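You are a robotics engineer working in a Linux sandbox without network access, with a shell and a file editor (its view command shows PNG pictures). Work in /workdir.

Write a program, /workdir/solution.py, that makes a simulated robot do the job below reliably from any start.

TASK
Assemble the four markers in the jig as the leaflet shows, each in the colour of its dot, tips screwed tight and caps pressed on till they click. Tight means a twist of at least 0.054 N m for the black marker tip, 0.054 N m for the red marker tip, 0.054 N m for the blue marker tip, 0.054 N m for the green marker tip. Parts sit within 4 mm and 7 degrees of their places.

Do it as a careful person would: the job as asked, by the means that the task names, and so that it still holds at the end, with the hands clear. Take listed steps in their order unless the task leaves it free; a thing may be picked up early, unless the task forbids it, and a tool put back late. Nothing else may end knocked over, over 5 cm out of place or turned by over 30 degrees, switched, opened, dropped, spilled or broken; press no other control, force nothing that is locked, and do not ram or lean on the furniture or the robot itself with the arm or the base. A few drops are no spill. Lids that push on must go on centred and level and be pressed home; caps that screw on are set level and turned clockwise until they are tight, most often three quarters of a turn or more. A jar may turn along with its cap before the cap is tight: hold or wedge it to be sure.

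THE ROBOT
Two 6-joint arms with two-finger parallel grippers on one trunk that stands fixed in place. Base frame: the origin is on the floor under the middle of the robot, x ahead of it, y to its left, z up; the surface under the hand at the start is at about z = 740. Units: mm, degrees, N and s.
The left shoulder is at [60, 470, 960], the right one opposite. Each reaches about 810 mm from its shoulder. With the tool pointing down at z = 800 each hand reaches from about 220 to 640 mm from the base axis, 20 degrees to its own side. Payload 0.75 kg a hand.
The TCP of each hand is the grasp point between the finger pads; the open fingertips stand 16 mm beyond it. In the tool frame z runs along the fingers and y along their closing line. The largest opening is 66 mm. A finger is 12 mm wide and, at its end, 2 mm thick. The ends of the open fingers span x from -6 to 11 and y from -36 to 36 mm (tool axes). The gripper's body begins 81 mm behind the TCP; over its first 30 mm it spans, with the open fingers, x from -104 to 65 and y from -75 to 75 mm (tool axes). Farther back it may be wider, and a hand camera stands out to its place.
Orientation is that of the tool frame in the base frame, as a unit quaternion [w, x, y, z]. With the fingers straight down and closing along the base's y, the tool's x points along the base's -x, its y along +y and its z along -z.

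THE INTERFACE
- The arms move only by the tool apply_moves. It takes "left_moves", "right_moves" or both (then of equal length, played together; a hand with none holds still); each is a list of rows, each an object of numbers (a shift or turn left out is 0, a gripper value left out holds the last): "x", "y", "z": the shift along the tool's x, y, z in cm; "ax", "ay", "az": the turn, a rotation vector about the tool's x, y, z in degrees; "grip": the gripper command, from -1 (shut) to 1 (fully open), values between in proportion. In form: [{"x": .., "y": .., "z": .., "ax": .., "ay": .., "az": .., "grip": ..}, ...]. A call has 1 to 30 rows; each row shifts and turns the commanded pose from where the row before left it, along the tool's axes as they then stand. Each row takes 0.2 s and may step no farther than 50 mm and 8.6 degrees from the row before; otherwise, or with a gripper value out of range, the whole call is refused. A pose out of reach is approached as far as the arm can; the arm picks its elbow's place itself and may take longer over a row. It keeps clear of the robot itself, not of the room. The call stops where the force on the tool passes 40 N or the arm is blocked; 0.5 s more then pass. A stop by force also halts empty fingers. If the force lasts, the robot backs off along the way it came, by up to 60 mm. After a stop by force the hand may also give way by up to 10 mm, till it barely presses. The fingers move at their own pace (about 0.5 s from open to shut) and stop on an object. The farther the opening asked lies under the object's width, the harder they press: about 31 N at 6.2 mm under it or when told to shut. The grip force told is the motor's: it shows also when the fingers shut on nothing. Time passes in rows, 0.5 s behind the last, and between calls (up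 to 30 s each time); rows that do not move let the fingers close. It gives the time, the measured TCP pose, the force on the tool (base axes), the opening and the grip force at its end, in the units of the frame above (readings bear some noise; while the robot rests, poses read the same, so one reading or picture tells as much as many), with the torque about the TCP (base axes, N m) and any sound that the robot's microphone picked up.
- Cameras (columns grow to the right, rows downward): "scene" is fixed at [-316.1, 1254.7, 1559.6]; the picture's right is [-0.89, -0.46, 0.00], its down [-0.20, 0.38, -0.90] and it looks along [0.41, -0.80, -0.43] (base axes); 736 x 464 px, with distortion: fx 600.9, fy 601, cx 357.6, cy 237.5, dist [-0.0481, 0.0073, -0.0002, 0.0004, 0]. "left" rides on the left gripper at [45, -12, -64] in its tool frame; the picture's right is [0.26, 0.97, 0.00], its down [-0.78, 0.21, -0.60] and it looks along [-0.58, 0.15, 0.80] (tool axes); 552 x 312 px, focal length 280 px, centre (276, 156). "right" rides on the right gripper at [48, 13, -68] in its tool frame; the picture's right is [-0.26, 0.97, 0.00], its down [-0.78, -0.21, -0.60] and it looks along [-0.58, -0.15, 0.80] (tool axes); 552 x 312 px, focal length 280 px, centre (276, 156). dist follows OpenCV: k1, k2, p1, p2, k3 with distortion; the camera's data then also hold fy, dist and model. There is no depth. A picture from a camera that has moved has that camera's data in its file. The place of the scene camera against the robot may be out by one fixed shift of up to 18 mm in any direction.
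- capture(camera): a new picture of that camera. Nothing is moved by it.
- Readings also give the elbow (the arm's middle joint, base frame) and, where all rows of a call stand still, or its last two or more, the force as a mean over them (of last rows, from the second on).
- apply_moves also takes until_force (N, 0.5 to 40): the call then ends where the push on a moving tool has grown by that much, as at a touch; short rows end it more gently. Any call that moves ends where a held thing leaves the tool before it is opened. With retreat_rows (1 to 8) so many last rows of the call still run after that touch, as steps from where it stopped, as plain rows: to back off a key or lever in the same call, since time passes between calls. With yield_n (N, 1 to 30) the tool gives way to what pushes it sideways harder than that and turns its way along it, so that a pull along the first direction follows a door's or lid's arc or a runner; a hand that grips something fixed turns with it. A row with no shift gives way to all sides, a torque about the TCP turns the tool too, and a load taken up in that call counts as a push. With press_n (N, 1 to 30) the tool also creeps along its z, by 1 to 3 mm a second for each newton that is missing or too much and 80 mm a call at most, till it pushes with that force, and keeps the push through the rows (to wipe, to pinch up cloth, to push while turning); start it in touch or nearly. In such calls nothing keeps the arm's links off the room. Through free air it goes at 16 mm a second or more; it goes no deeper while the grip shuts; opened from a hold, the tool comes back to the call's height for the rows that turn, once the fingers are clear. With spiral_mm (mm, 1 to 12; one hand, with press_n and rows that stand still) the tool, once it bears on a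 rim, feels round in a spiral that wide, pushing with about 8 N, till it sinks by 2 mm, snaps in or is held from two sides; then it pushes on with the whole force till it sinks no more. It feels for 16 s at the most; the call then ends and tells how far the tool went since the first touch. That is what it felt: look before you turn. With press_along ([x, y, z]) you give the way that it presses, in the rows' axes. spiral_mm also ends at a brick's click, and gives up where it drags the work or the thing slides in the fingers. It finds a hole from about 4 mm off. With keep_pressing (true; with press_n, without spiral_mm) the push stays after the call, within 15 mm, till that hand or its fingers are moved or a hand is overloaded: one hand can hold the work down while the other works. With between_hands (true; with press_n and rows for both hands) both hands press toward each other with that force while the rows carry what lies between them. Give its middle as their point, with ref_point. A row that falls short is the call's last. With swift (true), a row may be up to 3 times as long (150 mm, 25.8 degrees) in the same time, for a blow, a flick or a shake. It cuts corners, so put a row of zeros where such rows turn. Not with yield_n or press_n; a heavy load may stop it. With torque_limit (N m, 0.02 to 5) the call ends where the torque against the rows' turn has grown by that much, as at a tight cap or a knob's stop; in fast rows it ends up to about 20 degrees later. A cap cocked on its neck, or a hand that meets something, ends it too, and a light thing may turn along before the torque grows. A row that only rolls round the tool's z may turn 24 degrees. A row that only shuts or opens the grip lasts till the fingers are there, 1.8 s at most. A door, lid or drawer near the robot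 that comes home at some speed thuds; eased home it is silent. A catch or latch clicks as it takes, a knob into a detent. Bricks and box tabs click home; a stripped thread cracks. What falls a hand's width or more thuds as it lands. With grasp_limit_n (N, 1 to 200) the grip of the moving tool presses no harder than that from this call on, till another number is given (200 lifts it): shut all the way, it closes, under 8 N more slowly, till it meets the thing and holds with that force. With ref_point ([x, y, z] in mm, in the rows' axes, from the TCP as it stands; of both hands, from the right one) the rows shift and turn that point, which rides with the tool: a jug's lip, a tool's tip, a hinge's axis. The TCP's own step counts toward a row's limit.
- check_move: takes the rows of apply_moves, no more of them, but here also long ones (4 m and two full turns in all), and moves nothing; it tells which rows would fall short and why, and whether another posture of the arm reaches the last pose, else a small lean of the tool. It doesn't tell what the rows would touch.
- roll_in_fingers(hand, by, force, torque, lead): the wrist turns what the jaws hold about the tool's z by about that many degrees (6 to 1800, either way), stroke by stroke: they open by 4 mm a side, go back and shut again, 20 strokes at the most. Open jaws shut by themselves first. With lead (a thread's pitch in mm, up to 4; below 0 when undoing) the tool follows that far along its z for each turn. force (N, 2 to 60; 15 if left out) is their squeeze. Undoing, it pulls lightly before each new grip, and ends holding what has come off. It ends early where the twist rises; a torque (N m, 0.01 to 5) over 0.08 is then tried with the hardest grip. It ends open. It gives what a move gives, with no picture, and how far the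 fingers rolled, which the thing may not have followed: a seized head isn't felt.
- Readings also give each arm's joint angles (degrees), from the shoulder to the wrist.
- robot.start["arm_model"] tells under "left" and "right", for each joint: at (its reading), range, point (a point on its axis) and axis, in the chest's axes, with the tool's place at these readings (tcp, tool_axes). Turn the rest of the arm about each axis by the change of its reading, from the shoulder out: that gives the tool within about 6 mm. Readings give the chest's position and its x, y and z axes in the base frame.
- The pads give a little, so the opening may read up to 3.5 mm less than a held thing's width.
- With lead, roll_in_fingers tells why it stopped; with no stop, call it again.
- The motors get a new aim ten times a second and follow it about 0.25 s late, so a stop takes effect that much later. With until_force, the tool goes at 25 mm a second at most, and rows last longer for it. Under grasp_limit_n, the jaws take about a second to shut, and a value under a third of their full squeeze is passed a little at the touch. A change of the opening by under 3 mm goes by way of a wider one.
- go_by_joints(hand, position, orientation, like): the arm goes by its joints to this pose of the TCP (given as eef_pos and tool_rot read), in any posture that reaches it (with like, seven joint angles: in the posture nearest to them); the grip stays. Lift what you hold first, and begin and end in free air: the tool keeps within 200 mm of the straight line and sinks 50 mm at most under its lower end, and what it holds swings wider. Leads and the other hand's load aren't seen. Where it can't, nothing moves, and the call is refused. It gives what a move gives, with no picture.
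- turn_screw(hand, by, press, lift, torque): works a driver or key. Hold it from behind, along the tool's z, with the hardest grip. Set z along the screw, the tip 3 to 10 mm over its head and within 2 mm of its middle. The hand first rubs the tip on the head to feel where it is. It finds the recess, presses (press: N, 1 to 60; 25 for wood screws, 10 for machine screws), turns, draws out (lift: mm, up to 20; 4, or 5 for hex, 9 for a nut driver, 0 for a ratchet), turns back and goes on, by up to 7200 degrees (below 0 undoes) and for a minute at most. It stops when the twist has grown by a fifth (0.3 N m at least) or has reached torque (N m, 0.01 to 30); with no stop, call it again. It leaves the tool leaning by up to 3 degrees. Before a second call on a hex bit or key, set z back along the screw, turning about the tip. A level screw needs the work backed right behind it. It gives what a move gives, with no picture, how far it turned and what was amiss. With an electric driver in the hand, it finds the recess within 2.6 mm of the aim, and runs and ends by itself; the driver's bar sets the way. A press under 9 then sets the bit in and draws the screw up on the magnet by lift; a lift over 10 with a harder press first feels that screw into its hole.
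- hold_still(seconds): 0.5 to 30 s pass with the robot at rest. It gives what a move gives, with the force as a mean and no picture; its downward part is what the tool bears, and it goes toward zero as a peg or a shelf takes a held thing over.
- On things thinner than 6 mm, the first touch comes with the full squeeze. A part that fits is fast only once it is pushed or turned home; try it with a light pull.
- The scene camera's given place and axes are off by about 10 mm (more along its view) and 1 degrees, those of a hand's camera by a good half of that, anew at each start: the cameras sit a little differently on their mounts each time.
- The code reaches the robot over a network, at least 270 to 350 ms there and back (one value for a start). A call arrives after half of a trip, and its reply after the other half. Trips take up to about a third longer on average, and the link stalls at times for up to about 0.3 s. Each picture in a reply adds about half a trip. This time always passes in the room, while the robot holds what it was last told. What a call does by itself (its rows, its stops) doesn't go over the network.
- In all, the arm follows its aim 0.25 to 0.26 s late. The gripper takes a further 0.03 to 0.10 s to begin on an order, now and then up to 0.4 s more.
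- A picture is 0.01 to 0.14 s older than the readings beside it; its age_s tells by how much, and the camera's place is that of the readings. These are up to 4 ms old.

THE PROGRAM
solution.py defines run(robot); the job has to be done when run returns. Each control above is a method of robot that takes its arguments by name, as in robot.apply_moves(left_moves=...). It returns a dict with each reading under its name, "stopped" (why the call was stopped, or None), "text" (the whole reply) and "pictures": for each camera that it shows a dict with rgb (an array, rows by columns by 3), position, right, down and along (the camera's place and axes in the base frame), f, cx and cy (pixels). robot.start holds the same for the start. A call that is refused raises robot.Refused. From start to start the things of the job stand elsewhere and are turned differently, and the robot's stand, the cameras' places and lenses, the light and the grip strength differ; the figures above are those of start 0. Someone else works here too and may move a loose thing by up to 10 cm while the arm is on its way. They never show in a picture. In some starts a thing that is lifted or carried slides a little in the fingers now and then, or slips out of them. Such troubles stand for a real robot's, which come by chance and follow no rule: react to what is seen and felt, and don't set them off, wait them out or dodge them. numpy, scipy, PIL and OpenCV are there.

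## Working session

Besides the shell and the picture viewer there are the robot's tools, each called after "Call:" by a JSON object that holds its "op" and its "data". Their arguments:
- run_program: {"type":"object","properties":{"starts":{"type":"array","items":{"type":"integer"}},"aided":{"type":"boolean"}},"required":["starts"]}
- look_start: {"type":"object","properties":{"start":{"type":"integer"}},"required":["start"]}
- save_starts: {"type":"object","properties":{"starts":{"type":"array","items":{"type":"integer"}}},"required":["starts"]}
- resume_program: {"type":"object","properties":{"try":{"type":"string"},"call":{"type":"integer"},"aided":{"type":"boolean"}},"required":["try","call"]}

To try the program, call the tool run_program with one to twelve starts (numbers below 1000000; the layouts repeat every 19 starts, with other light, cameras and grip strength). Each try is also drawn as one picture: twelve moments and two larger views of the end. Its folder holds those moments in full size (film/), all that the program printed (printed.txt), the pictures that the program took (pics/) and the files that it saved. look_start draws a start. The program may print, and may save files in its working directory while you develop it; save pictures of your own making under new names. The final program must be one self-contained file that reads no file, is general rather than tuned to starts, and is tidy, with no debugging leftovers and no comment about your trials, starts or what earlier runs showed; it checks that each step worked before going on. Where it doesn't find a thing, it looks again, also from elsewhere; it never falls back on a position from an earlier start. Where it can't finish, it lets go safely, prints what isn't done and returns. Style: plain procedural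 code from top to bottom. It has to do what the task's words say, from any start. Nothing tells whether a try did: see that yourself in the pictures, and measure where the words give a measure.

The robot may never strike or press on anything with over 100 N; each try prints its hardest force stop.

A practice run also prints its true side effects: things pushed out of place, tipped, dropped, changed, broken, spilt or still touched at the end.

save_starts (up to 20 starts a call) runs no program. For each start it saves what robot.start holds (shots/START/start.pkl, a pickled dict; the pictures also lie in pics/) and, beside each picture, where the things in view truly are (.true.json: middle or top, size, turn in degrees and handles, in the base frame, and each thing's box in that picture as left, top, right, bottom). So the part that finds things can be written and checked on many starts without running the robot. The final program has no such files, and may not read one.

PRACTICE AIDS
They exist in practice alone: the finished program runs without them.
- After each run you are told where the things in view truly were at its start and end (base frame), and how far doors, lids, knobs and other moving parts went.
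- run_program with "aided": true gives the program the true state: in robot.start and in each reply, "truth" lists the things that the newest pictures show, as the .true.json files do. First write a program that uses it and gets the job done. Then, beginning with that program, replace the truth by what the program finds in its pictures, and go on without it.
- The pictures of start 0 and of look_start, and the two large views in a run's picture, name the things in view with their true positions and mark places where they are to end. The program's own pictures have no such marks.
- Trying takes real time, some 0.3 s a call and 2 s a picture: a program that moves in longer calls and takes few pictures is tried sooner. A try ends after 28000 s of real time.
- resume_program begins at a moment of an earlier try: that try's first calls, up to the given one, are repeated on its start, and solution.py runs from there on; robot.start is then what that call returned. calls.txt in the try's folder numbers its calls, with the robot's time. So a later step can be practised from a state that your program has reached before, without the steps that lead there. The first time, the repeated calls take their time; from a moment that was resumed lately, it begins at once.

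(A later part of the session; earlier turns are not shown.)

```bash
cd /workdir && ls -la . src dev && wc -l src/*.py && cat src/a_head.py src/b_kin.py
```

```text
.:
total 44
drwxr-xr-x  8 agent agent 4096 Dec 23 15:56 .
drwxr-xr-x 22 root  root  4096 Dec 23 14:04 ..
drwxr-xr-x  2 agent agent 4096 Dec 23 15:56 dev
drwxr-xr-x  2 agent agent 4096 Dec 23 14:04 pics
drwxr-xr-x 29 agent agent 4096 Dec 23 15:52 runs
drwxr-xr-x 21 agent agent 4096 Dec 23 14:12 shots
-rw-r--r--  1 agent agent 9528 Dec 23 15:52 solution.py
drwxr-xr-x  2 agent agent 4096 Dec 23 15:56 src
drwxr-xr-x  3 agent agent 4096 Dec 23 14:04 start0

dev:
total 1018372
drwxr-xr-x 2 agent agent       4096 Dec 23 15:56 .
drwxr-xr-x 8 agent agent       4096 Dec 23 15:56 ..
-rw-r--r-- 1 agent agent 1040281805 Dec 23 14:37 all.pkl
-rw-r--r-- 1 agent agent        691 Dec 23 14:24 an1.py
-rw-r--r-- 1 agent agent        626 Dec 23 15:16 an10.py
-rw-r--r-- 1 agent agent       1314 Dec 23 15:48 an11.py
-rw-r--r-- 1 agent agent        916 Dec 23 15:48 an12.py
-rw-r--r-- 1 agent agent        733 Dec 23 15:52 an13.py
-rw-r--r-- 1 agent agent        997 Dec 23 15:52 an14.py
-rw-r--r-- 1 agent agent        344 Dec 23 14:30 an2.py
-rw-r--r-- 1 agent agent       2043 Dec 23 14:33 an3.py
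-rw-r--r-- 1 agent agent       3080 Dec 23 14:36 an4.py
-rw-r--r-- 1 agent agent       1722 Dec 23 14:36 an5.py
-rw-r--r-- 1 agent agent        313 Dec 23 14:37 an6.py
-rw-r--r-- 1 agent agent       3701 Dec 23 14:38 an7.py
-rw-r--r-- 1 agent agent       1050 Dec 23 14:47 an8.py
-rw-r--r-- 1 agent agent       1303 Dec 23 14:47 an9.py
-rw-r--r-- 1 agent agent        677 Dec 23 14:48 cal.py
-rw-r--r-- 1 agent agent       3429 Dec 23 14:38 fing.pkl
-rw-r--r-- 1 agent agent       1312 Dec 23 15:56 h.py
-rw-r--r-- 1 agent agent        531 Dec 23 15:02 lastcmd.py
-rw-r--r-- 1 agent agent        794 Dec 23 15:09 lay2.py
-rw-r--r-- 1 agent agent       1116 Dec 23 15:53 lay3.py
-rw-r--r-- 1 agent agent        516 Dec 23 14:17 layouts.py
-rw-r--r-- 1 agent agent       3770 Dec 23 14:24 lib0.py
-rw-r--r-- 1 agent agent       2751 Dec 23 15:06 lib1.py
-rw-r--r-- 1 agent agent     697061 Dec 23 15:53 m.png
-rw-r--r-- 1 agent agent    1630005 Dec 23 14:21 m2.png
-rwxr-xr-x 1 agent agent        154 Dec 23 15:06 mk.sh
-rw-r--r-- 1 agent agent        584 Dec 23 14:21 mont.py
-rw-r--r-- 1 agent agent       1251 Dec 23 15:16 plot.py
-rw-r--r-- 1 agent agent       2009 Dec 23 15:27 put.py
-rw-r--r-- 1 agent agent       1229 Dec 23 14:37 shape.pkl
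-rw-r--r-- 1 agent agent       1528 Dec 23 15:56 t1.py
-rw-r--r-- 1 agent agent      52489 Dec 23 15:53 truth.pkl
-rw-r--r-- 1 agent agent       8664 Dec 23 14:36 vis0.py

src:
total 36
drwxr-xr-x 2 agent agent  4096 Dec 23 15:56 .
drwxr-xr-x 8 agent agent  4096 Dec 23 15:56 ..
-rw-r--r-- 1 agent agent  3975 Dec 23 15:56 a_head.py
-rw-r--r-- 1 agent agent  2312 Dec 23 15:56 b_kin.py
-rw-r--r-- 1 agent agent 20351 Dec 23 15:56 c_vis.py
   72 src/a_head.py
   68 src/b_kin.py
  394 src/c_vis.py
  534 total
"""Assemble four markers in their jig: barrels, ink cores, screwed tips, pressed caps.

Lengths are in mm and angles in degrees. A thing is a dict with its kind, its colour, the
middle of its foot "o" and its axes "R", whose z runs from the foot to the top.
"""
import cv2
import numpy as np
from scipy.optimize import minimize
from scipy.spatial.transform import Rotation

# ---------------------------------------------------------------- the kit

TABLE = 740.0
UP = np.array([0.0, 0.0, 1.0])
COLOURS = ("black", "red", "blue", "green")
PARTS = ("barrel", "core", "tip", "cap")

# Outlines of the round bodies as (height, radius, paint of the stretch that begins here).
AIR, INK, WHITE, GREY, DARK = range(5)
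PROFILE = {
    "barrel": [(0, 0, INK), (0, 10.6, INK), (1.2, 10.9, WHITE), (56.2, 10.9, INK),
               (75.2, 10.9, WHITE), (78, 11.0, WHITE), (78, 7.7, DARK), (4, 7.5, DARK), (4, 0, AIR)],
    "core": [(0, 0, INK), (0, 6.9, INK), (86, 6.9, INK), (86, 0, AIR)],
    "tip": [(0, 0, DARK), (0, 10.7, INK), (19.9, 10.7, INK), (19.9, 8.0, WHITE), (28, 8.1, WHITE),
            (43.7, 3.0, INK), (52, 1.6, INK), (52, 0, AIR)],
    "cap": [(0, 0, INK), (0, 11.3, INK), (41, 11.1, INK), (41, 0, AIR)],
    "socket": [(16, 17, GREY), (42.4, 17, WHITE), (42.4, 12.8, DARK), (16, 11.5, DARK), (16, 0, AIR)],
    "dot": [(16.6, 8.4, INK), (16.6, 0, AIR)],
}
LENGTH = {"barrel": 78, "core": 86, "tip": 52, "cap": 41, "socket": 42, "dot": 17}
RADIUS = {"barrel": 11, "core": 7, "tip": 10.6, "cap": 11.5, "socket": 17, "dot": 8.4}
SOCKET_PITCH = 75.0
DOT_OFFSET = -31.1
RACK_FLOOR = 6.0

# Places that tell the kinds apart, as (across, toward the camera, height): in the ink, free of
# ink (below it, above it, to either side) and in plain white or grey.
PROBES = {
    "barrel": ([(a, b, z) for z in (66, 61, 70) for a, b in ((0, 11), (-6, 9), (6, 9))],
               [[(a, 12, 50) for a in (-4, 0, 4)], [(a, 9.4, 78) for a in (-3, 0, 3)],
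                [(-15, 4, z) for z in (60, 66, 72)], [(15, 4, z) for z in (60, 66, 72)]],
               [(a, 9, z) for z in (12, 30, 48) for a in (-5, 5)] + [(-9.4, 0, 78), (9.4, 0, 78)]),
    "core": ([(a, 0, z) for z in (50, 20, 35, 65, 82) for a in (0, -3, 3)],
             [[(a, 11, -3) for a in (-3, 0, 3)], [(a, -10, 90) for a in (-3, 0, 3)],
              [(-10, 0, z) for z in (25, 50, 75)], [(10, 0, z) for z in (25, 50, 75)]], []),
    "tip": ([(a, b, z) for z in (11, 6, 16) for a, b in ((0, 10), (-6, 8), (6, 8))],
            [[(a, 14, -3) for a in (-4, 0, 4)], [(a, 5, 29) for a in (-2, 0, 2)],
             [(-14.5, 2, z) for z in (4, 10, 16)], [(14.5, 2, z) for z in (4, 10, 16)]],
            [(a, 5, z) for z in (27, 33) for a in (-3, 0, 3)]),
    "cap": ([(a, b, z) for b, z in ((0, 20), (7, 3), (3, 12), (-3, 29), (-7, 38)) for a in (0, -7, 7)],
            [[(a, 14.5, -3) for a in (-4, 0, 4)], [(a, -14.5, 44) for a in (-4, 0, 4)],
             [(-15, 0, z) for z in (8, 20, 33)], [(15, 0, z) for z in (8, 20, 33)]], []),
    "dot": ([(a, b, 16.6) for a, b in ((0, 0), (-5, 0), (5, 0), (0, -5), (0, 5))],
            [[(a, b, 16.6)] * 3 for a, b in ((0, 12.5), (0, -12.5), (-12, 0), (12, 0))],
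            [(a, b, 16.6) for a in (-9, 9) for b in (-9, 9)]),
}

# ---------------------------------------------------------------- the robot

SIDE = {"left": 1, "right": -1}
UPPER_ARM, FOREARM, HAND = 305.9, 300.0, 199.8
# A finger's edges as the hand camera sees them; y counts from the inner face of its tip.
FINGER_EDGES = np.array([[(14.1, 16.6, -16.2), (7.7, 2.5, 16)], [(7.7, 0, 16), (-2.1, 0, 16.1)],
                         [(-2.1, 0, 16.1), (-17.5, 4.3, -26.2)]])
FINGER_ROOT = np.array([(x, y, z) for x in (-30, 24) for y in (6, 28) for z in (-44, -58)])
# How far off may be: the camera's place and turn on the hand, the joints' zeros, the arm's foot.
CALIBRATION_SPREAD = np.array([6, 6, 6, 0.5, 0.5, 0.5, 2, 0.7, 0.7, 5, 1.5, 4, 3, 3, 3])

ARMS = {"left": {}, "right": {}}
THINGS = {}
NOW = {}


# ---------------------------------------------------------------- geometry and kinematics

def unit(v):
    return v / (np.linalg.norm(v, axis=-1, keepdims=True) + 1e-12)


def turn(*vector):
    return Rotation.from_rotvec(vector, degrees=True).as_matrix()


def angle_between(a, b):
    return np.degrees(np.arccos(np.clip(a @ b, -1, 1)))


def tool_axes(heading, tilt):
    """Fingers down, leaning toward the heading by the tilt, closing level."""
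    return turn(0, 0, heading) @ turn(0, 180 - tilt, 0)


def forward(hand, q):
    upper = turn(0, 0, q[0]) @ turn(0, q[1], 0)
    fore = upper @ turn(0, q[2], 0)
    R = fore @ turn(0, 0, q[3]) @ turn(0, q[4], 0) @ turn(0, 0, q[5])
    return ARMS[hand]["shoulder"] + UPPER_ARM * upper[:, 2] + FOREARM * fore[:, 2] + HAND * R[:, 2], R


def inverse(hand, p, R):
    """Joint angles for a tool pose; a pose out of reach comes out with a straight elbow."""
    wrist = p - HAND * R[:, 2] - ARMS[hand]["shoulder"]
    elbow = np.arccos(np.clip((wrist @ wrist - UPPER_ARM ** 2 - FOREARM ** 2) / (2 * UPPER_ARM * FOREARM), -1, 1))
    lean = (np.arctan2(np.hypot(*wrist[:2]), wrist[2])
            - np.arctan2(FOREARM * np.sin(elbow), UPPER_ARM + FOREARM * np.cos(elbow)))
    q = np.degrees([np.arctan2(wrist[1], wrist[0]), lean, elbow])
    W = (turn(0, 0, q[0]) @ turn(0, q[1] + q[2], 0)).T @ R
    rolls = np.degrees([np.arctan2(W[1, 2], W[0, 2]), np.arctan2(W[2, 1], -W[2, 0])])
    return np.r_[q, rolls[0], angle_between(W[:, 2], UP), rolls[1]]


def true_pose(hand, q):
    """Where the tool truly is when the motors read q."""
    calibration = ARMS[hand]["calibration"]
    p, R = forward(hand, q + calibration[6:12])
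    return p + calibration[12:], R


def joints_for(hand, p, R):
    """What the motors have to read for the tool to be truly at this pose."""
    calibration = ARMS[hand]["calibration"]
    return inverse(hand, p - calibration[12:], R) - calibration[6:12]


def read_pose(hand):
    w, x, y, z = NOW["reading"][hand + "_tool_rot"]
    return np.array(NOW["reading"][hand + "_eef_pos"], float), Rotation.from_quat([x, y, z, w]).as_matrix()


def joints(hand):
    return inverse(hand, *read_pose(hand))


def tool(hand):
    return true_pose(hand, joints(hand))


def opening(hand):
    return NOW["reading"][hand + "_grip_width"]
```

```bash
cd /workdir && cat src/c_vis.py
```

```text
# ---------------------------------------------------------------- pictures

def camera_pose(picture):
    axes = np.array([picture["right"], picture["down"], picture["along"]]).T
    return np.array(picture["position"], float), Rotation.from_matrix(axes).as_matrix()


def on_the_hand(view):
    """The view with its camera's place given in the tool frame."""
    arm = ARMS[view["hand"]]
    p, R = arm["mount"]
    return dict(view, p=p + arm["calibration"][:3], R=turn(*arm["calibration"][3:6]) @ R)


def place_camera(view):
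    """Work out where the camera truly was and which pixels its fingers hide."""
    local = on_the_hand(view)
    p, R = view["tool"] = true_pose(view["hand"], view["q"])
    view["p"], view["R"] = p + R @ local["p"], R @ local["R"]
    free = np.ones(view["rgb"].shape[:2], np.float32)
    for side in (-1, 1):
        corners = (np.vstack([*FINGER_EDGES, FINGER_ROOT]) + [0, view["opening"] / 2, 0]) * [1, side, 1]
        cv2.fillConvexPoly(free, cv2.convexHull(project(local, corners).round().astype(np.int32)), 0)
    view["free"] = cv2.erode(free, np.ones((7, 7)), borderType=cv2.BORDER_CONSTANT, borderValue=0)


def make_view(hand, picture):
    mount_p, mount_R = ARMS[hand]["mount"]
    p, R = camera_pose(picture)
    R = R @ mount_R.T
    rgb = np.asarray(picture["rgb"], np.float32)
    view = dict(hand=hand, q=inverse(hand, p - R @ mount_p, R), opening=opening(hand), f=picture["f"],
                centre=np.array([picture["cx"], picture["cy"]]) - 0.5, rgb=cv2.GaussianBlur(rgb, (0, 0), 0.7),
                light=cv2.GaussianBlur(((rgb / 255 + 0.055) / 1.055) ** 2.4, (0, 0), 0.7))
    place_camera(view)
    return view


def table_colour(views):
    """The colour that the bare table has in these pictures of one camera."""
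    spots = table_grid(20, TABLE, (280, 600), (-480, 480))
    seen = np.vstack([sample(v["rgb"], project(v, spots))[sample(v["free"], project(v, spots)) > 0.9] for v in views])
    return np.median(seen[seen[:, 1] > np.median(seen[:, 1])], axis=0)


def sort_colours(view):
    """Rate each pixel for every paint from 0 to 1, judged against the table's colour."""
    level = (view["rgb"] + 8) / (ARMS[view["hand"]]["table"] + 8)
    red, blue = np.log(level[..., 0] / level[..., 1]), np.log(level[..., 2] / level[..., 1])
    bright = level.max(axis=2)
    like = dict(red=(red + 0.5 * blue - 0.25) / 0.35,
                green=np.minimum(-red - 0.15, 0.35 - blue) / 0.2,
                blue=(blue - 0.42) / 0.3,
                black=np.minimum((0.5 - bright) / 0.2, (0.55 - np.hypot(1.5 * red, blue - 0.1)) / 0.2),
                plain=np.minimum.reduce([(blue - 0.02) / 0.08, (0.6 - blue) / 0.15, (bright - 0.2) / 0.15]),
                table=np.minimum((0.13 - np.hypot(red, blue)) / 0.06, (bright - 0.4) / 0.2))
    view["like"] = {name: np.clip(value, 0, 1).astype(np.float32) for name, value in like.items()}


def project(view, points):
    local = (points - view["p"]) @ view["R"]
    return local[..., :2] / np.maximum(local[..., 2:], 1) * view["f"] + view["centre"]


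def sample(image, pixels):
    flat = np.clip(pixels, -5, 5000).reshape(-1, 2).astype(np.float32)
    grid = np.resize(flat, (len(flat) // 1024 + 1, 1024, 2))
    values = cv2.remap(image, grid, None, cv2.INTER_LINEAR, borderMode=cv2.BORDER_REPLICATE)
    return values.reshape(-1, *image.shape[2:])[:len(flat)].reshape(pixels.shape[:-1] + image.shape[2:])


def table_grid(step, z, x_range=(200, 820), y_range=(-720, 720)):
    x, y = np.meshgrid(np.arange(*x_range, step), np.arange(*y_range, step))
    return np.c_[x.ravel(), y.ravel(), np.full(x.size, z)]


# ---------------------------------------------------------------- finding things

def rate(views, kind, colour, feet, axis=UP):
    """How well a body with its foot at each of these places agrees with the views, 0 to 1."""
    ink, clear, plain = PROBES[kind]
    probes = np.vstack([ink, *clear] + ([plain] if plain else []))
    total, weights = np.zeros(len(feet)), np.zeros(len(feet))
    for view in views:
        across = np.cross(axis, unit(view["p"] - feet - axis * ink[0][2]))
        axes = np.stack(np.broadcast_arrays(unit(across), np.cross(unit(across), axis), axis), axis=1)
        pixels = project(view, feet[:, None] + probes @ axes)
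        like = sample(view["like"][colour], pixels)
        score = like[:, :len(ink)].mean(axis=1) ** 2
        score *= (1 - 0.8 * like[:, len(ink):len(ink) + 12].reshape(-1, 4, 3).mean(axis=2)).prod(axis=1)
        if plain:
            score *= 0.2 + 0.8 * sample(view["like"]["plain"], pixels[:, -len(plain):]).mean(axis=1)
        weight = (sample(view["free"], pixels).mean(axis=1) > 0.9) * (0.1 + np.linalg.norm(across, axis=1))
        total += weight * score
        weights += weight
    return total / (weights + 0.05 * min(len(views), 6))


def best_places(views, kind, colour, feet, axis=UP, count=1):
    """The best of these places for a body, as (rating, foot), no two of them close together."""
    middles = feet + axis * PROBES[kind][0][0][2]
    inked = np.zeros(len(feet), bool)
    for view in views:
        pixels = project(view, middles + PROBES[kind][0][0][1] * unit(np.cross(np.cross(axis, view["p"] - middles), axis)))
        inked |= sample(view["like"][colour] * view["free"], pixels) > 0.5
    feet = np.vstack([feet[:1], feet[inked]])
    ratings = rate(views, kind, colour, feet, axis)
    found = []
    for _ in range(count):
        found.append((ratings.max(), feet[ratings.argmax()]))
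        ratings = ratings * (np.linalg.norm(feet - found[-1][1], axis=1) > 20)
    return found


def new_thing(kind, colour, foot, R=np.eye(3)):
    return dict(kind=kind, colour=colour, o=np.array(foot, float), R=R)


def bodies_of(thing):
    """The round bodies that make up a thing."""
    if thing["kind"] != "jig":
        return [thing]
    return [new_thing(kind, colour, thing["o"] + thing["R"] @ [(i - 1.5) * SOCKET_PITCH, y, 0], thing["R"])
            for kind, y in (("socket", 0), ("dot", DOT_OFFSET)) for i, colour in enumerate(COLOURS)]


def share(views, paint, points):
    """How much each point shows this paint, as a mean over the views that see it."""
    total, weights = 0, 1e-3
    for view in views:
        pixels = project(view, points)
        free = sample(view["free"], pixels)
        total, weights = total + free * sample(view["like"][paint], pixels), weights + free
    return total / weights


def find_jig(views):
    """The jig, from its row of dots and its grey plate; None if it does not show."""
    turns = np.array([turn(0, 0, yaw) for yaw in np.arange(0, 360, 1.0)])
    dots = np.array([[(i - 1.5) * SOCKET_PITCH, DOT_OFFSET, 0] for i in range(4)])
    plate = np.array([(x, y, 16) for x in (-140, -75, 0, 75, 140) for y in (-36, 0, 36)])
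    best, jig = 0.15, None
    for dot, colour in list(zip(dots, COLOURS))[1:]:
        for _, foot in best_places(views, "dot", colour, table_grid(3, TABLE), count=3):
            middles = foot - turns @ dot
            rating = np.mean([rate(views, "dot", c, middles + turns @ d) for d, c in zip(dots, COLOURS)], axis=0)
            rating *= share(views, "plain", middles[:, None] + plate @ turns.transpose(0, 2, 1)).mean(axis=1) ** 2
            if rating.max() > best:
                best, jig = rating.max(), new_thing("jig", None, middles[rating.argmax()], turns[rating.argmax()])
    return jig


# ---------------------------------------------------------------- measuring by edges

def paints_seen(view, bodies, pixels):
    """Cast a ray through each pixel: the paint that it meets first, and on which body."""
    rays = np.c_[(pixels - view["centre"]) / view["f"], np.ones(len(pixels))] @ view["R"].T
    nearest, paint, owner = np.full(len(rays), np.inf), np.full(len(rays), AIR), np.full(len(rays), -1)
    for index, body in enumerate(bodies):
        eye, d = (view["p"] - body["o"]) @ body["R"], rays @ body["R"] + 1e-9
        dd, de, ee = (d[:, :2] ** 2).sum(axis=1), d[:, :2] @ eye[:2], eye[:2] @ eye[:2]
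        profile = PROFILE[body["kind"]]
        for (z0, r0, surface), (z1, r1, _) in zip(profile, profile[1:]):
            if z0 == z1:
                t = (z0 - eye[2]) / d[:, 2]
                squared = dd * t * t + 2 * de * t + ee
                hits = [(t, (squared - r0 ** 2) * (squared - r1 ** 2) <= 0)]
            else:
                slope = (r1 - r0) / (z1 - z0)
                r = r0 + slope * (eye[2] - z0)
                a, b = dd - (slope * d[:, 2]) ** 2, de - r * slope * d[:, 2]
                root = np.sqrt(np.maximum(b * b - a * (ee - r * r), 0))
                hits = [(t, (root > 0) & (abs(eye[2] + t * d[:, 2] - (z0 + z1) / 2) <= abs(z1 - z0) / 2))
                        for t in ((-b - root) / a, (-b + root) / a)]
            for t, hit in hits:
                hit &= (t > 0) & (t < nearest)
                nearest[hit], paint[hit], owner[hit] = t[hit], surface, index
    return paint, owner


def outline(view, body):
    """Points on a body's rings and flanks, each with the way that the line runs there."""
    eye = (view["p"] - body["o"]) @ body["R"]
    profile = PROFILE[body["kind"]]
    points, ways = [], []
    for (z0, r0, _), (z1, r1, _) in zip(profile, profile[1:]):
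        a = np.linspace(0, 2 * np.pi, int(r0 * 4), endpoint=False)
        points.append(np.c_[r0 * np.cos(a), r0 * np.sin(a), z0 + 0 * a])
        ways.append(np.c_[-np.sin(a), np.cos(a), 0 * a])
        grazing = (r0 + (r1 - r0) / max(z1 - z0, 1) * (eye[2] - z0)) / (np.hypot(*eye[:2]) + 1e-9)
        if z1 > z0 + 2 and abs(grazing) < 1:
            for a in np.arctan2(eye[1], eye[0]) + np.array([-1, 1]) * np.arccos(grazing):
                ends = [np.array([r * np.cos(a), r * np.sin(a), z]) for z, r in ((z0, r0), (z1, r1))]
                points.append(np.linspace(*ends, int((z1 - z0) / 2) + 3)[1:-1])
                ways.append(np.tile(unit(ends[1] - ends[0]), (len(points[-1]), 1)))
    return np.vstack(points) @ body["R"].T + body["o"], np.vstack(ways) @ body["R"].T


def pixel_gradient(view, points, normals):
    """How many pixels each point moves along its normal for a mm along each axis."""
    local = (points - view["p"]) @ view["R"]
    along = -(normals * local[:, :2]).sum(axis=1) / local[:, 2]
    return (np.c_[normals, along] * view["f"] / local[:, 2:]) @ view["R"].T


def nearest_step(view, pixels, normals, reach, rise):
    """Along each normal, the offset of the likeliest edge and its weight; rise rates the step."""
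    t = np.arange(-reach - 2, reach + 2.01, 0.5)
    lines = pixels[:, None] + t[:, None] * normals[:, None]
    light = sample(view["light"], lines)
    steep = np.linalg.norm(light[:, 6:-2] - light[:, 2:-6], axis=2)
    level = rise(lines)
    rating = np.clip(level[:, 8:] - level[:, :-8], 0, 1) * sample(view["free"], lines[:, 4:-4])
    before, here, after = steep[:, :-2], steep[:, 1:-1], steep[:, 2:]
    rating, t = rating[:, 1:-1] * ((here >= before) & (here > after)), t[5:-5]
    best = np.arange(len(pixels)), np.argmax(rating * here ** 0.25 * np.exp(-0.5 * (t / reach) ** 2), axis=1)
    nudge = np.clip(0.5 * (before - after)[best] / ((before - 2 * here + after)[best] - 1e-9), -1, 1)
    return t[best[1]] + 0.5 * nudge, np.where(rating[best] > 0.25, rating[best], 0)


def measure_edges(view, thing, others, reach):
    """Where a thing's visible edges lie in a view: points, gradients, offsets and weights."""
    own = bodies_of(thing)
    bodies = own + [body for other in others for body in bodies_of(other)]
    points, ways = (np.vstack(column) for column in zip(*[outline(view, body) for body in own]))
    pixels = project(view, points)
    normals = unit(project(view, points + 0.1 * ways) - pixels)[:, ::-1] * [1, -1]
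    shown = (sample(view["free"], pixels) > 0.9) & (points[:, 2] > thing.get("hidden_below", 0))
    points, pixels, normals = points[shown], pixels[shown], normals[shown]
    beside = np.vstack([pixels + step * normals for step in (-2, -0.2, 0.2, 2)])
    paint, owner = (seen.reshape(4, -1) for seen in paints_seen(view, bodies, beside))
    clean = (paint[0] == paint[1]) & (paint[1] != paint[2]) & (paint[2] == paint[3])
    clean &= ((owner[1:3] >= 0) & (owner[1:3] < len(own))).any(axis=0)
    points, pixels, normals, paint, owner = points[clean], pixels[clean], normals[clean], paint[1:3, clean], owner[1:3, clean]
    colour = np.array([body["colour"] for body in bodies])[owner]

    def rise(lines):
        shade = np.array([0, 0, 2, 0, -2])[paint]
        level = np.sign(shade[1] - shade[0])[:, None] * np.log(sample(view["rgb"], lines).mean(axis=2) + 8) / 0.3
        bare = (paint == AIR).any(axis=0) & (thing["kind"] != "jig")
        level[bare] = np.sign(shade[1] - shade[0])[bare, None] * sample(view["like"]["plain"], lines[bare])
        level[(paint == INK).any(axis=0)] = 0
        for name in COLOURS:
            inked = ((paint == INK) & (colour == name)).astype(float)
            level += (inked[1] - inked[0])[:, None] * sample(view["like"][name], lines) / 0.4
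        return level

    return (points, pixel_gradient(view, points, normals), *nearest_step(view, pixels, normals, reach, rise))


def motion_gradient(points, gradient, pivot):
    """Gradient for a shift (mm) and a turn (degrees) about the pivot."""
    return np.c_[gradient, np.radians(np.cross(points - pivot, gradient))]


def robust_step(J, offsets, weights, scale, spread, strayed):
    """Least squares that shrugs off outliers and is drawn back by how far it has strayed."""
    step = np.zeros(J.shape[1])
    pull = (4 * scale / np.maximum(spread, 1e-3)) ** 2
    for _ in range(6):
        w = weights / (1 + ((offsets - J @ step) / scale) ** 2) ** 1.5
        step = np.linalg.solve(J.T @ (w[:, None] * J) + np.diag(pull), J.T @ (w * offsets) - pull * strayed)
    return step


def shift_thing(thing, step):
    thing["o"], thing["R"] = thing["o"] + step[:3], turn(*step[3:]) @ thing["R"]


# ---------------------------------------------------------------- calibration

def finger_lines(local):
    """Points on the fingers' edges, their pixels and the normals that lead off the fingers."""
    points, normals = [], []
    for side in (-1, 1):
        for ends, count in zip((FINGER_EDGES + [0, local["opening"] / 2, 0]) * [1, side, 1], (25, 8, 25)):
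            points.append(ends[0] + np.linspace(0.12, 0.9, count)[:, None] * (ends[1] - ends[0]))
            way = unit(np.diff(project(local, ends), axis=0)[0])
            normals.append(np.tile(side * way[::-1] * [-1, 1], (count, 1)))
    return np.vstack(points), project(local, np.vstack(points)), np.vstack(normals)


def finger_view(views):
    """One picture of a hand's fingers with the room washed out, and a first fit of the mount."""
    arm = ARMS[views[0]["hand"]]
    view = dict(views[0], **{key: np.percentile([v[key] for v in views], 75, axis=0).astype(np.float32)
                             for key in ("rgb", "light")})
    view["room"] = np.clip((view["rgb"].mean(axis=2) / arm["table"].mean() - 0.25) / 0.3, 0, 1)
    for blur in (20, 10, 4):
        room = cv2.GaussianBlur(view["room"], (0, 0), blur)

        def misfit(shift):
            _, pixels, normals = finger_lines(dict(view, p=arm["mount"][0] + shift, R=arm["mount"][1]))
            return (sample(room, pixels - blur * normals) - sample(room, pixels + blur * normals)).sum()

        first = arm["calibration"][:3] + np.vstack([np.zeros(3), 3 * np.eye(3)])
        arm["calibration"][:3] = minimize(misfit, first[0], method="Nelder-Mead",
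                                          options=dict(initial_simplex=first, xatol=0.1, fatol=0.1)).x
    return view


def adjust_all(views, finger_views, things, measure, scale):
    """One step that moves the arms' calibration and the things to fit all views."""
    columns = {"left": 0, "right": 15}
    blocks = []
    for view in finger_views:
        local = on_the_hand(view)
        points, pixels, normals = finger_lines(local)
        local["free"] = np.ones_like(view["room"])
        offsets, weights = nearest_step(local, pixels, normals, 6, lambda lines: 2 * sample(view["room"], lines))
        J = np.zeros((len(points), 30 + 6 * len(things)))
        J[:, columns[view["hand"]]:][:, :6] = -motion_gradient(points, pixel_gradient(local, points, normals), local["p"])
        blocks.append((J, offsets, weights))
    for view in views:
        calibration = ARMS[view["hand"]]["calibration"]
        effect = np.zeros((6, 15))
        for k in range(15):
            calibration[k] += 0.01
            p, R = true_pose(view["hand"], view["q"])
            local = on_the_hand(view)
            effect[:3, k] = (p + R @ local["p"] - view["p"]) / 0.01
            effect[3:, k] = Rotation.from_matrix(R @ local["R"] @ view["R"].T).as_rotvec(degrees=True) / 0.01
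            calibration[k] -= 0.01
        for index, thing in enumerate(things):
            points, gradient, offsets, weights = measure(view, thing)
            J = np.zeros((len(points), 30 + 6 * len(things)))
            J[:, columns[view["hand"]]:][:, :15] = -motion_gradient(points, gradient, view["p"]) @ effect
            J[:, 30 + 6 * index:][:, :6] = motion_gradient(points, gradient, thing["o"])
            blocks.append((J, offsets, weights))
    J, offsets, weights = (np.concatenate(column) for column in zip(*blocks))
    spread = np.r_[CALIBRATION_SPREAD, CALIBRATION_SPREAD, np.tile([300, 300, 0, 0, 0, 20], len(things))]
    strayed = np.r_[ARMS["left"]["calibration"], ARMS["right"]["calibration"], np.zeros(6 * len(things))]
    step = robust_step(J, offsets, weights, scale, spread * max(1, scale / 1.5), strayed)
    for hand, first in columns.items():
        ARMS[hand]["calibration"] += step[first:first + 15]
    for thing, motion in zip(things, step[30:].reshape(-1, 6)):
        shift_thing(thing, motion)
    for view in views:
        place_camera(view)


def resting_height(kind):
    return TABLE + RACK_FLOOR * (kind == "core")


def calibrate_roughly(views, finger_views):
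    """Tie the views together by the coloured parts and dots that each shows on its own."""
    marks = []
    for kind in PARTS + ("dot",):
        for colour in COLOURS[1:]:
            found = [(view, *best_places([view], kind, colour, table_grid(4, resting_height(kind)))[0]) for view in views]
            found = [(view, rating, foot) for view, rating, foot in found if rating > 0.45]
            if len(found) > 1:
                feet = np.array([foot for _, _, foot in found])
                support = np.exp(-np.linalg.norm(feet[:, None] - feet, axis=2) / 30) @ [rating ** 2 for _, rating, _ in found]
                mark = new_thing(kind, colour, feet[support.argmax()] + UP * PROBES[kind][0][0][2])
                mark["pixels"] = {id(view): (project(view, foot + UP * PROBES[kind][0][0][2]), rating) for view, rating, foot in found}
                marks.append(mark)

    def measure(view, mark):
        pixel, rating = mark["pixels"].get(id(view), (project(view, mark["o"]), 0))
        points = np.array([mark["o"]] * 2)
        return points, pixel_gradient(view, points, np.eye(2)), pixel - project(view, mark["o"]), np.full(2, rating)

    for scale in (30, 20, 12, 8, 5, 3, 2):
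        adjust_all(views, finger_views, marks, measure, scale)


def calibrate_finely(views, finger_views):
    things = list(THINGS.values())
    for reach in (5, 3, 2):
        def measure(view, thing):
            return measure_edges(view, thing, neighbours(thing), reach)

        adjust_all(views, finger_views, things, measure, reach / 3)


def neighbours(thing):
    """The things near enough to hide some of this one."""
    return [other for other in THINGS.values() if (other["kind"], other["colour"]) != (thing["kind"], thing["colour"])
            and np.linalg.norm(other["o"] - thing["o"]) < (220 if "jig" in (thing["kind"], other["kind"]) else 130)]


def wake(robot):
    NOW.update(robot=robot, reading=robot.start)
    THINGS.clear()
    for hand, arm in ARMS.items():
        p, R = read_pose(hand)
        camera_p, camera_R = camera_pose(robot.start["pictures"][hand])
        arm.update(shoulder=np.array(robot.start["chest position"]) + [60, 470 * SIDE[hand], 0],
                   mount=((camera_p - p) @ R, R.T @ camera_R), calibration=np.zeros(15), aim=(p, R),
                   bias=np.zeros(6), held=None)
```

```bash
cd /workdir && cat dev/h.py dev/t1.py; ls runs
```

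```text
import sys,glob,pickle,time,types
sys.path.insert(0,'/workdir/dev')
for f in sorted(glob.glob('/workdir/src/[a-x]_*.py')): exec(compile(open(f).read(),f,'exec'))
from plot import panel,sheet
np.set_printoptions(suppress=True,linewidth=220,precision=2)
def load_survey(run):
    L=pickle.load(open(f'/workdir/runs/{run}/log.pkl','rb'));wake(types.SimpleNamespace(start=L[0][1]));V=[];T={}
    for t,r in L:
        if isinstance(r,dict):
            if 'left_eef_pos' in r: NOW['reading']=r
            if t=='cap':
                for h,p in r['pictures'].items():
                    if h!='scene': V.append(make_view(h,p))
            for th in r.get('truth',[]):
                n=th['name'].split();T.setdefault((n[-1],n[0] if len(n)>2 else None),th)
    return V,T
def draw(view,uv,k=1,good=None):
    im=cv2.resize(view['rgb'][...,::-1].clip(0,255).astype(np.uint8),None,fx=k,fy=k,interpolation=cv2.INTER_CUBIC)
    for i,p in enumerate(uv):
        if abs(p).max()<3000: cv2.circle(im,tuple(np.round(((p+.5)*k-.5)*16).astype(int).tolist()),12,(0,255,255) if good is None or good[i] else (255,0,255),-1,cv2.LINE_AA,4)
    for c in cv2.findContours((cv2.resize(view['free'],None,fx=k,fy=k)>.5).astype(np.uint8),cv2.RETR_LIST,cv2.CHAIN_APPROX_SIMPLE)[0]: cv2.polylines(im,[c],True,(255,255,0))
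    return im
exec(open('/workdir/dev/h.py').read())
for run in sys.argv[1:]:
    t0=time.time();V,T=load_survey(run);FV=[]
    for h in ARMS:
        own=[v for v in V if v['hand']==h];ARMS[h]['table']=table_colour(own);FV.append(finger_view(own))
        for v in own: place_camera(v);sort_colours(v)
    calibrate_roughly(V,FV);c1={h:ARMS[h]['calibration'].copy() for h in ARMS};t1=time.time()
    THINGS['jig',None]=find_jig(V);sc=[];s2=[]
    for k in PARTS:
        for c in COLOURS:
            (s,o),(sb,_)=best_places(V,k,c,table_grid(3,resting_height(k)),count=2);THINGS[k,c]=new_thing(k,c,o);sc.append(s);s2.append(sb)
            if k=='core': THINGS[k,c]['hidden_below']=TABLE+22
    t2=time.time();calibrate_finely(V,FV)
    K=[k for k in THINGS if k in T];A=np.array([THINGS[k]['o'][:2] for k in K]);B=np.array([T[k]['centre'][:2] for k in K]);g=np.linalg.norm(A-B,axis=1)<25
    a=(A[g]-A[g].mean(0))@[1,1j];b=(B[g]-B[g].mean(0))@[1,1j];r=(b*a.conj()).sum()/(abs(a)**2).sum();e=abs(a*r/abs(r)-b)
    print(run,f'time {t1-t0:.0f} {t2-t1:.0f} {time.time()-t2:.0f} wrong',[k for k,x in zip(K,g) if not x],'shift',(A-B)[g].mean(0),f'rot {np.degrees(np.angle(r)):.2f} scale {abs(r):.4f} res max {e.max():.1f}',ARMS['left']['table'].round(),ARMS['right']['table'].round())
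    print('  best',np.array(sc),'\n  next',np.array(s2))
    for h in ARMS: print('  ',h[0],ARMS[h]['calibration'].round(1),'rough off',abs(ARMS[h]['calibration']-c1[h]).max().round(1))
    pickle.dump((ARMS,THINGS),open(f'/workdir/runs/{run}/cal.pkl','wb'))
002_start3
003_start3
004_start3
004_start4
005_start15
005_start3
005_start7
006_start3
007_start3
008_start3
009_start3
010_start3
011_start3
012_start3
013_start3
014_start3
015_start3
016_start3
017_start21
017_start23
017_start28
017_start29
017_start30
017_start31
017_start35
017_start37
018_start3
```

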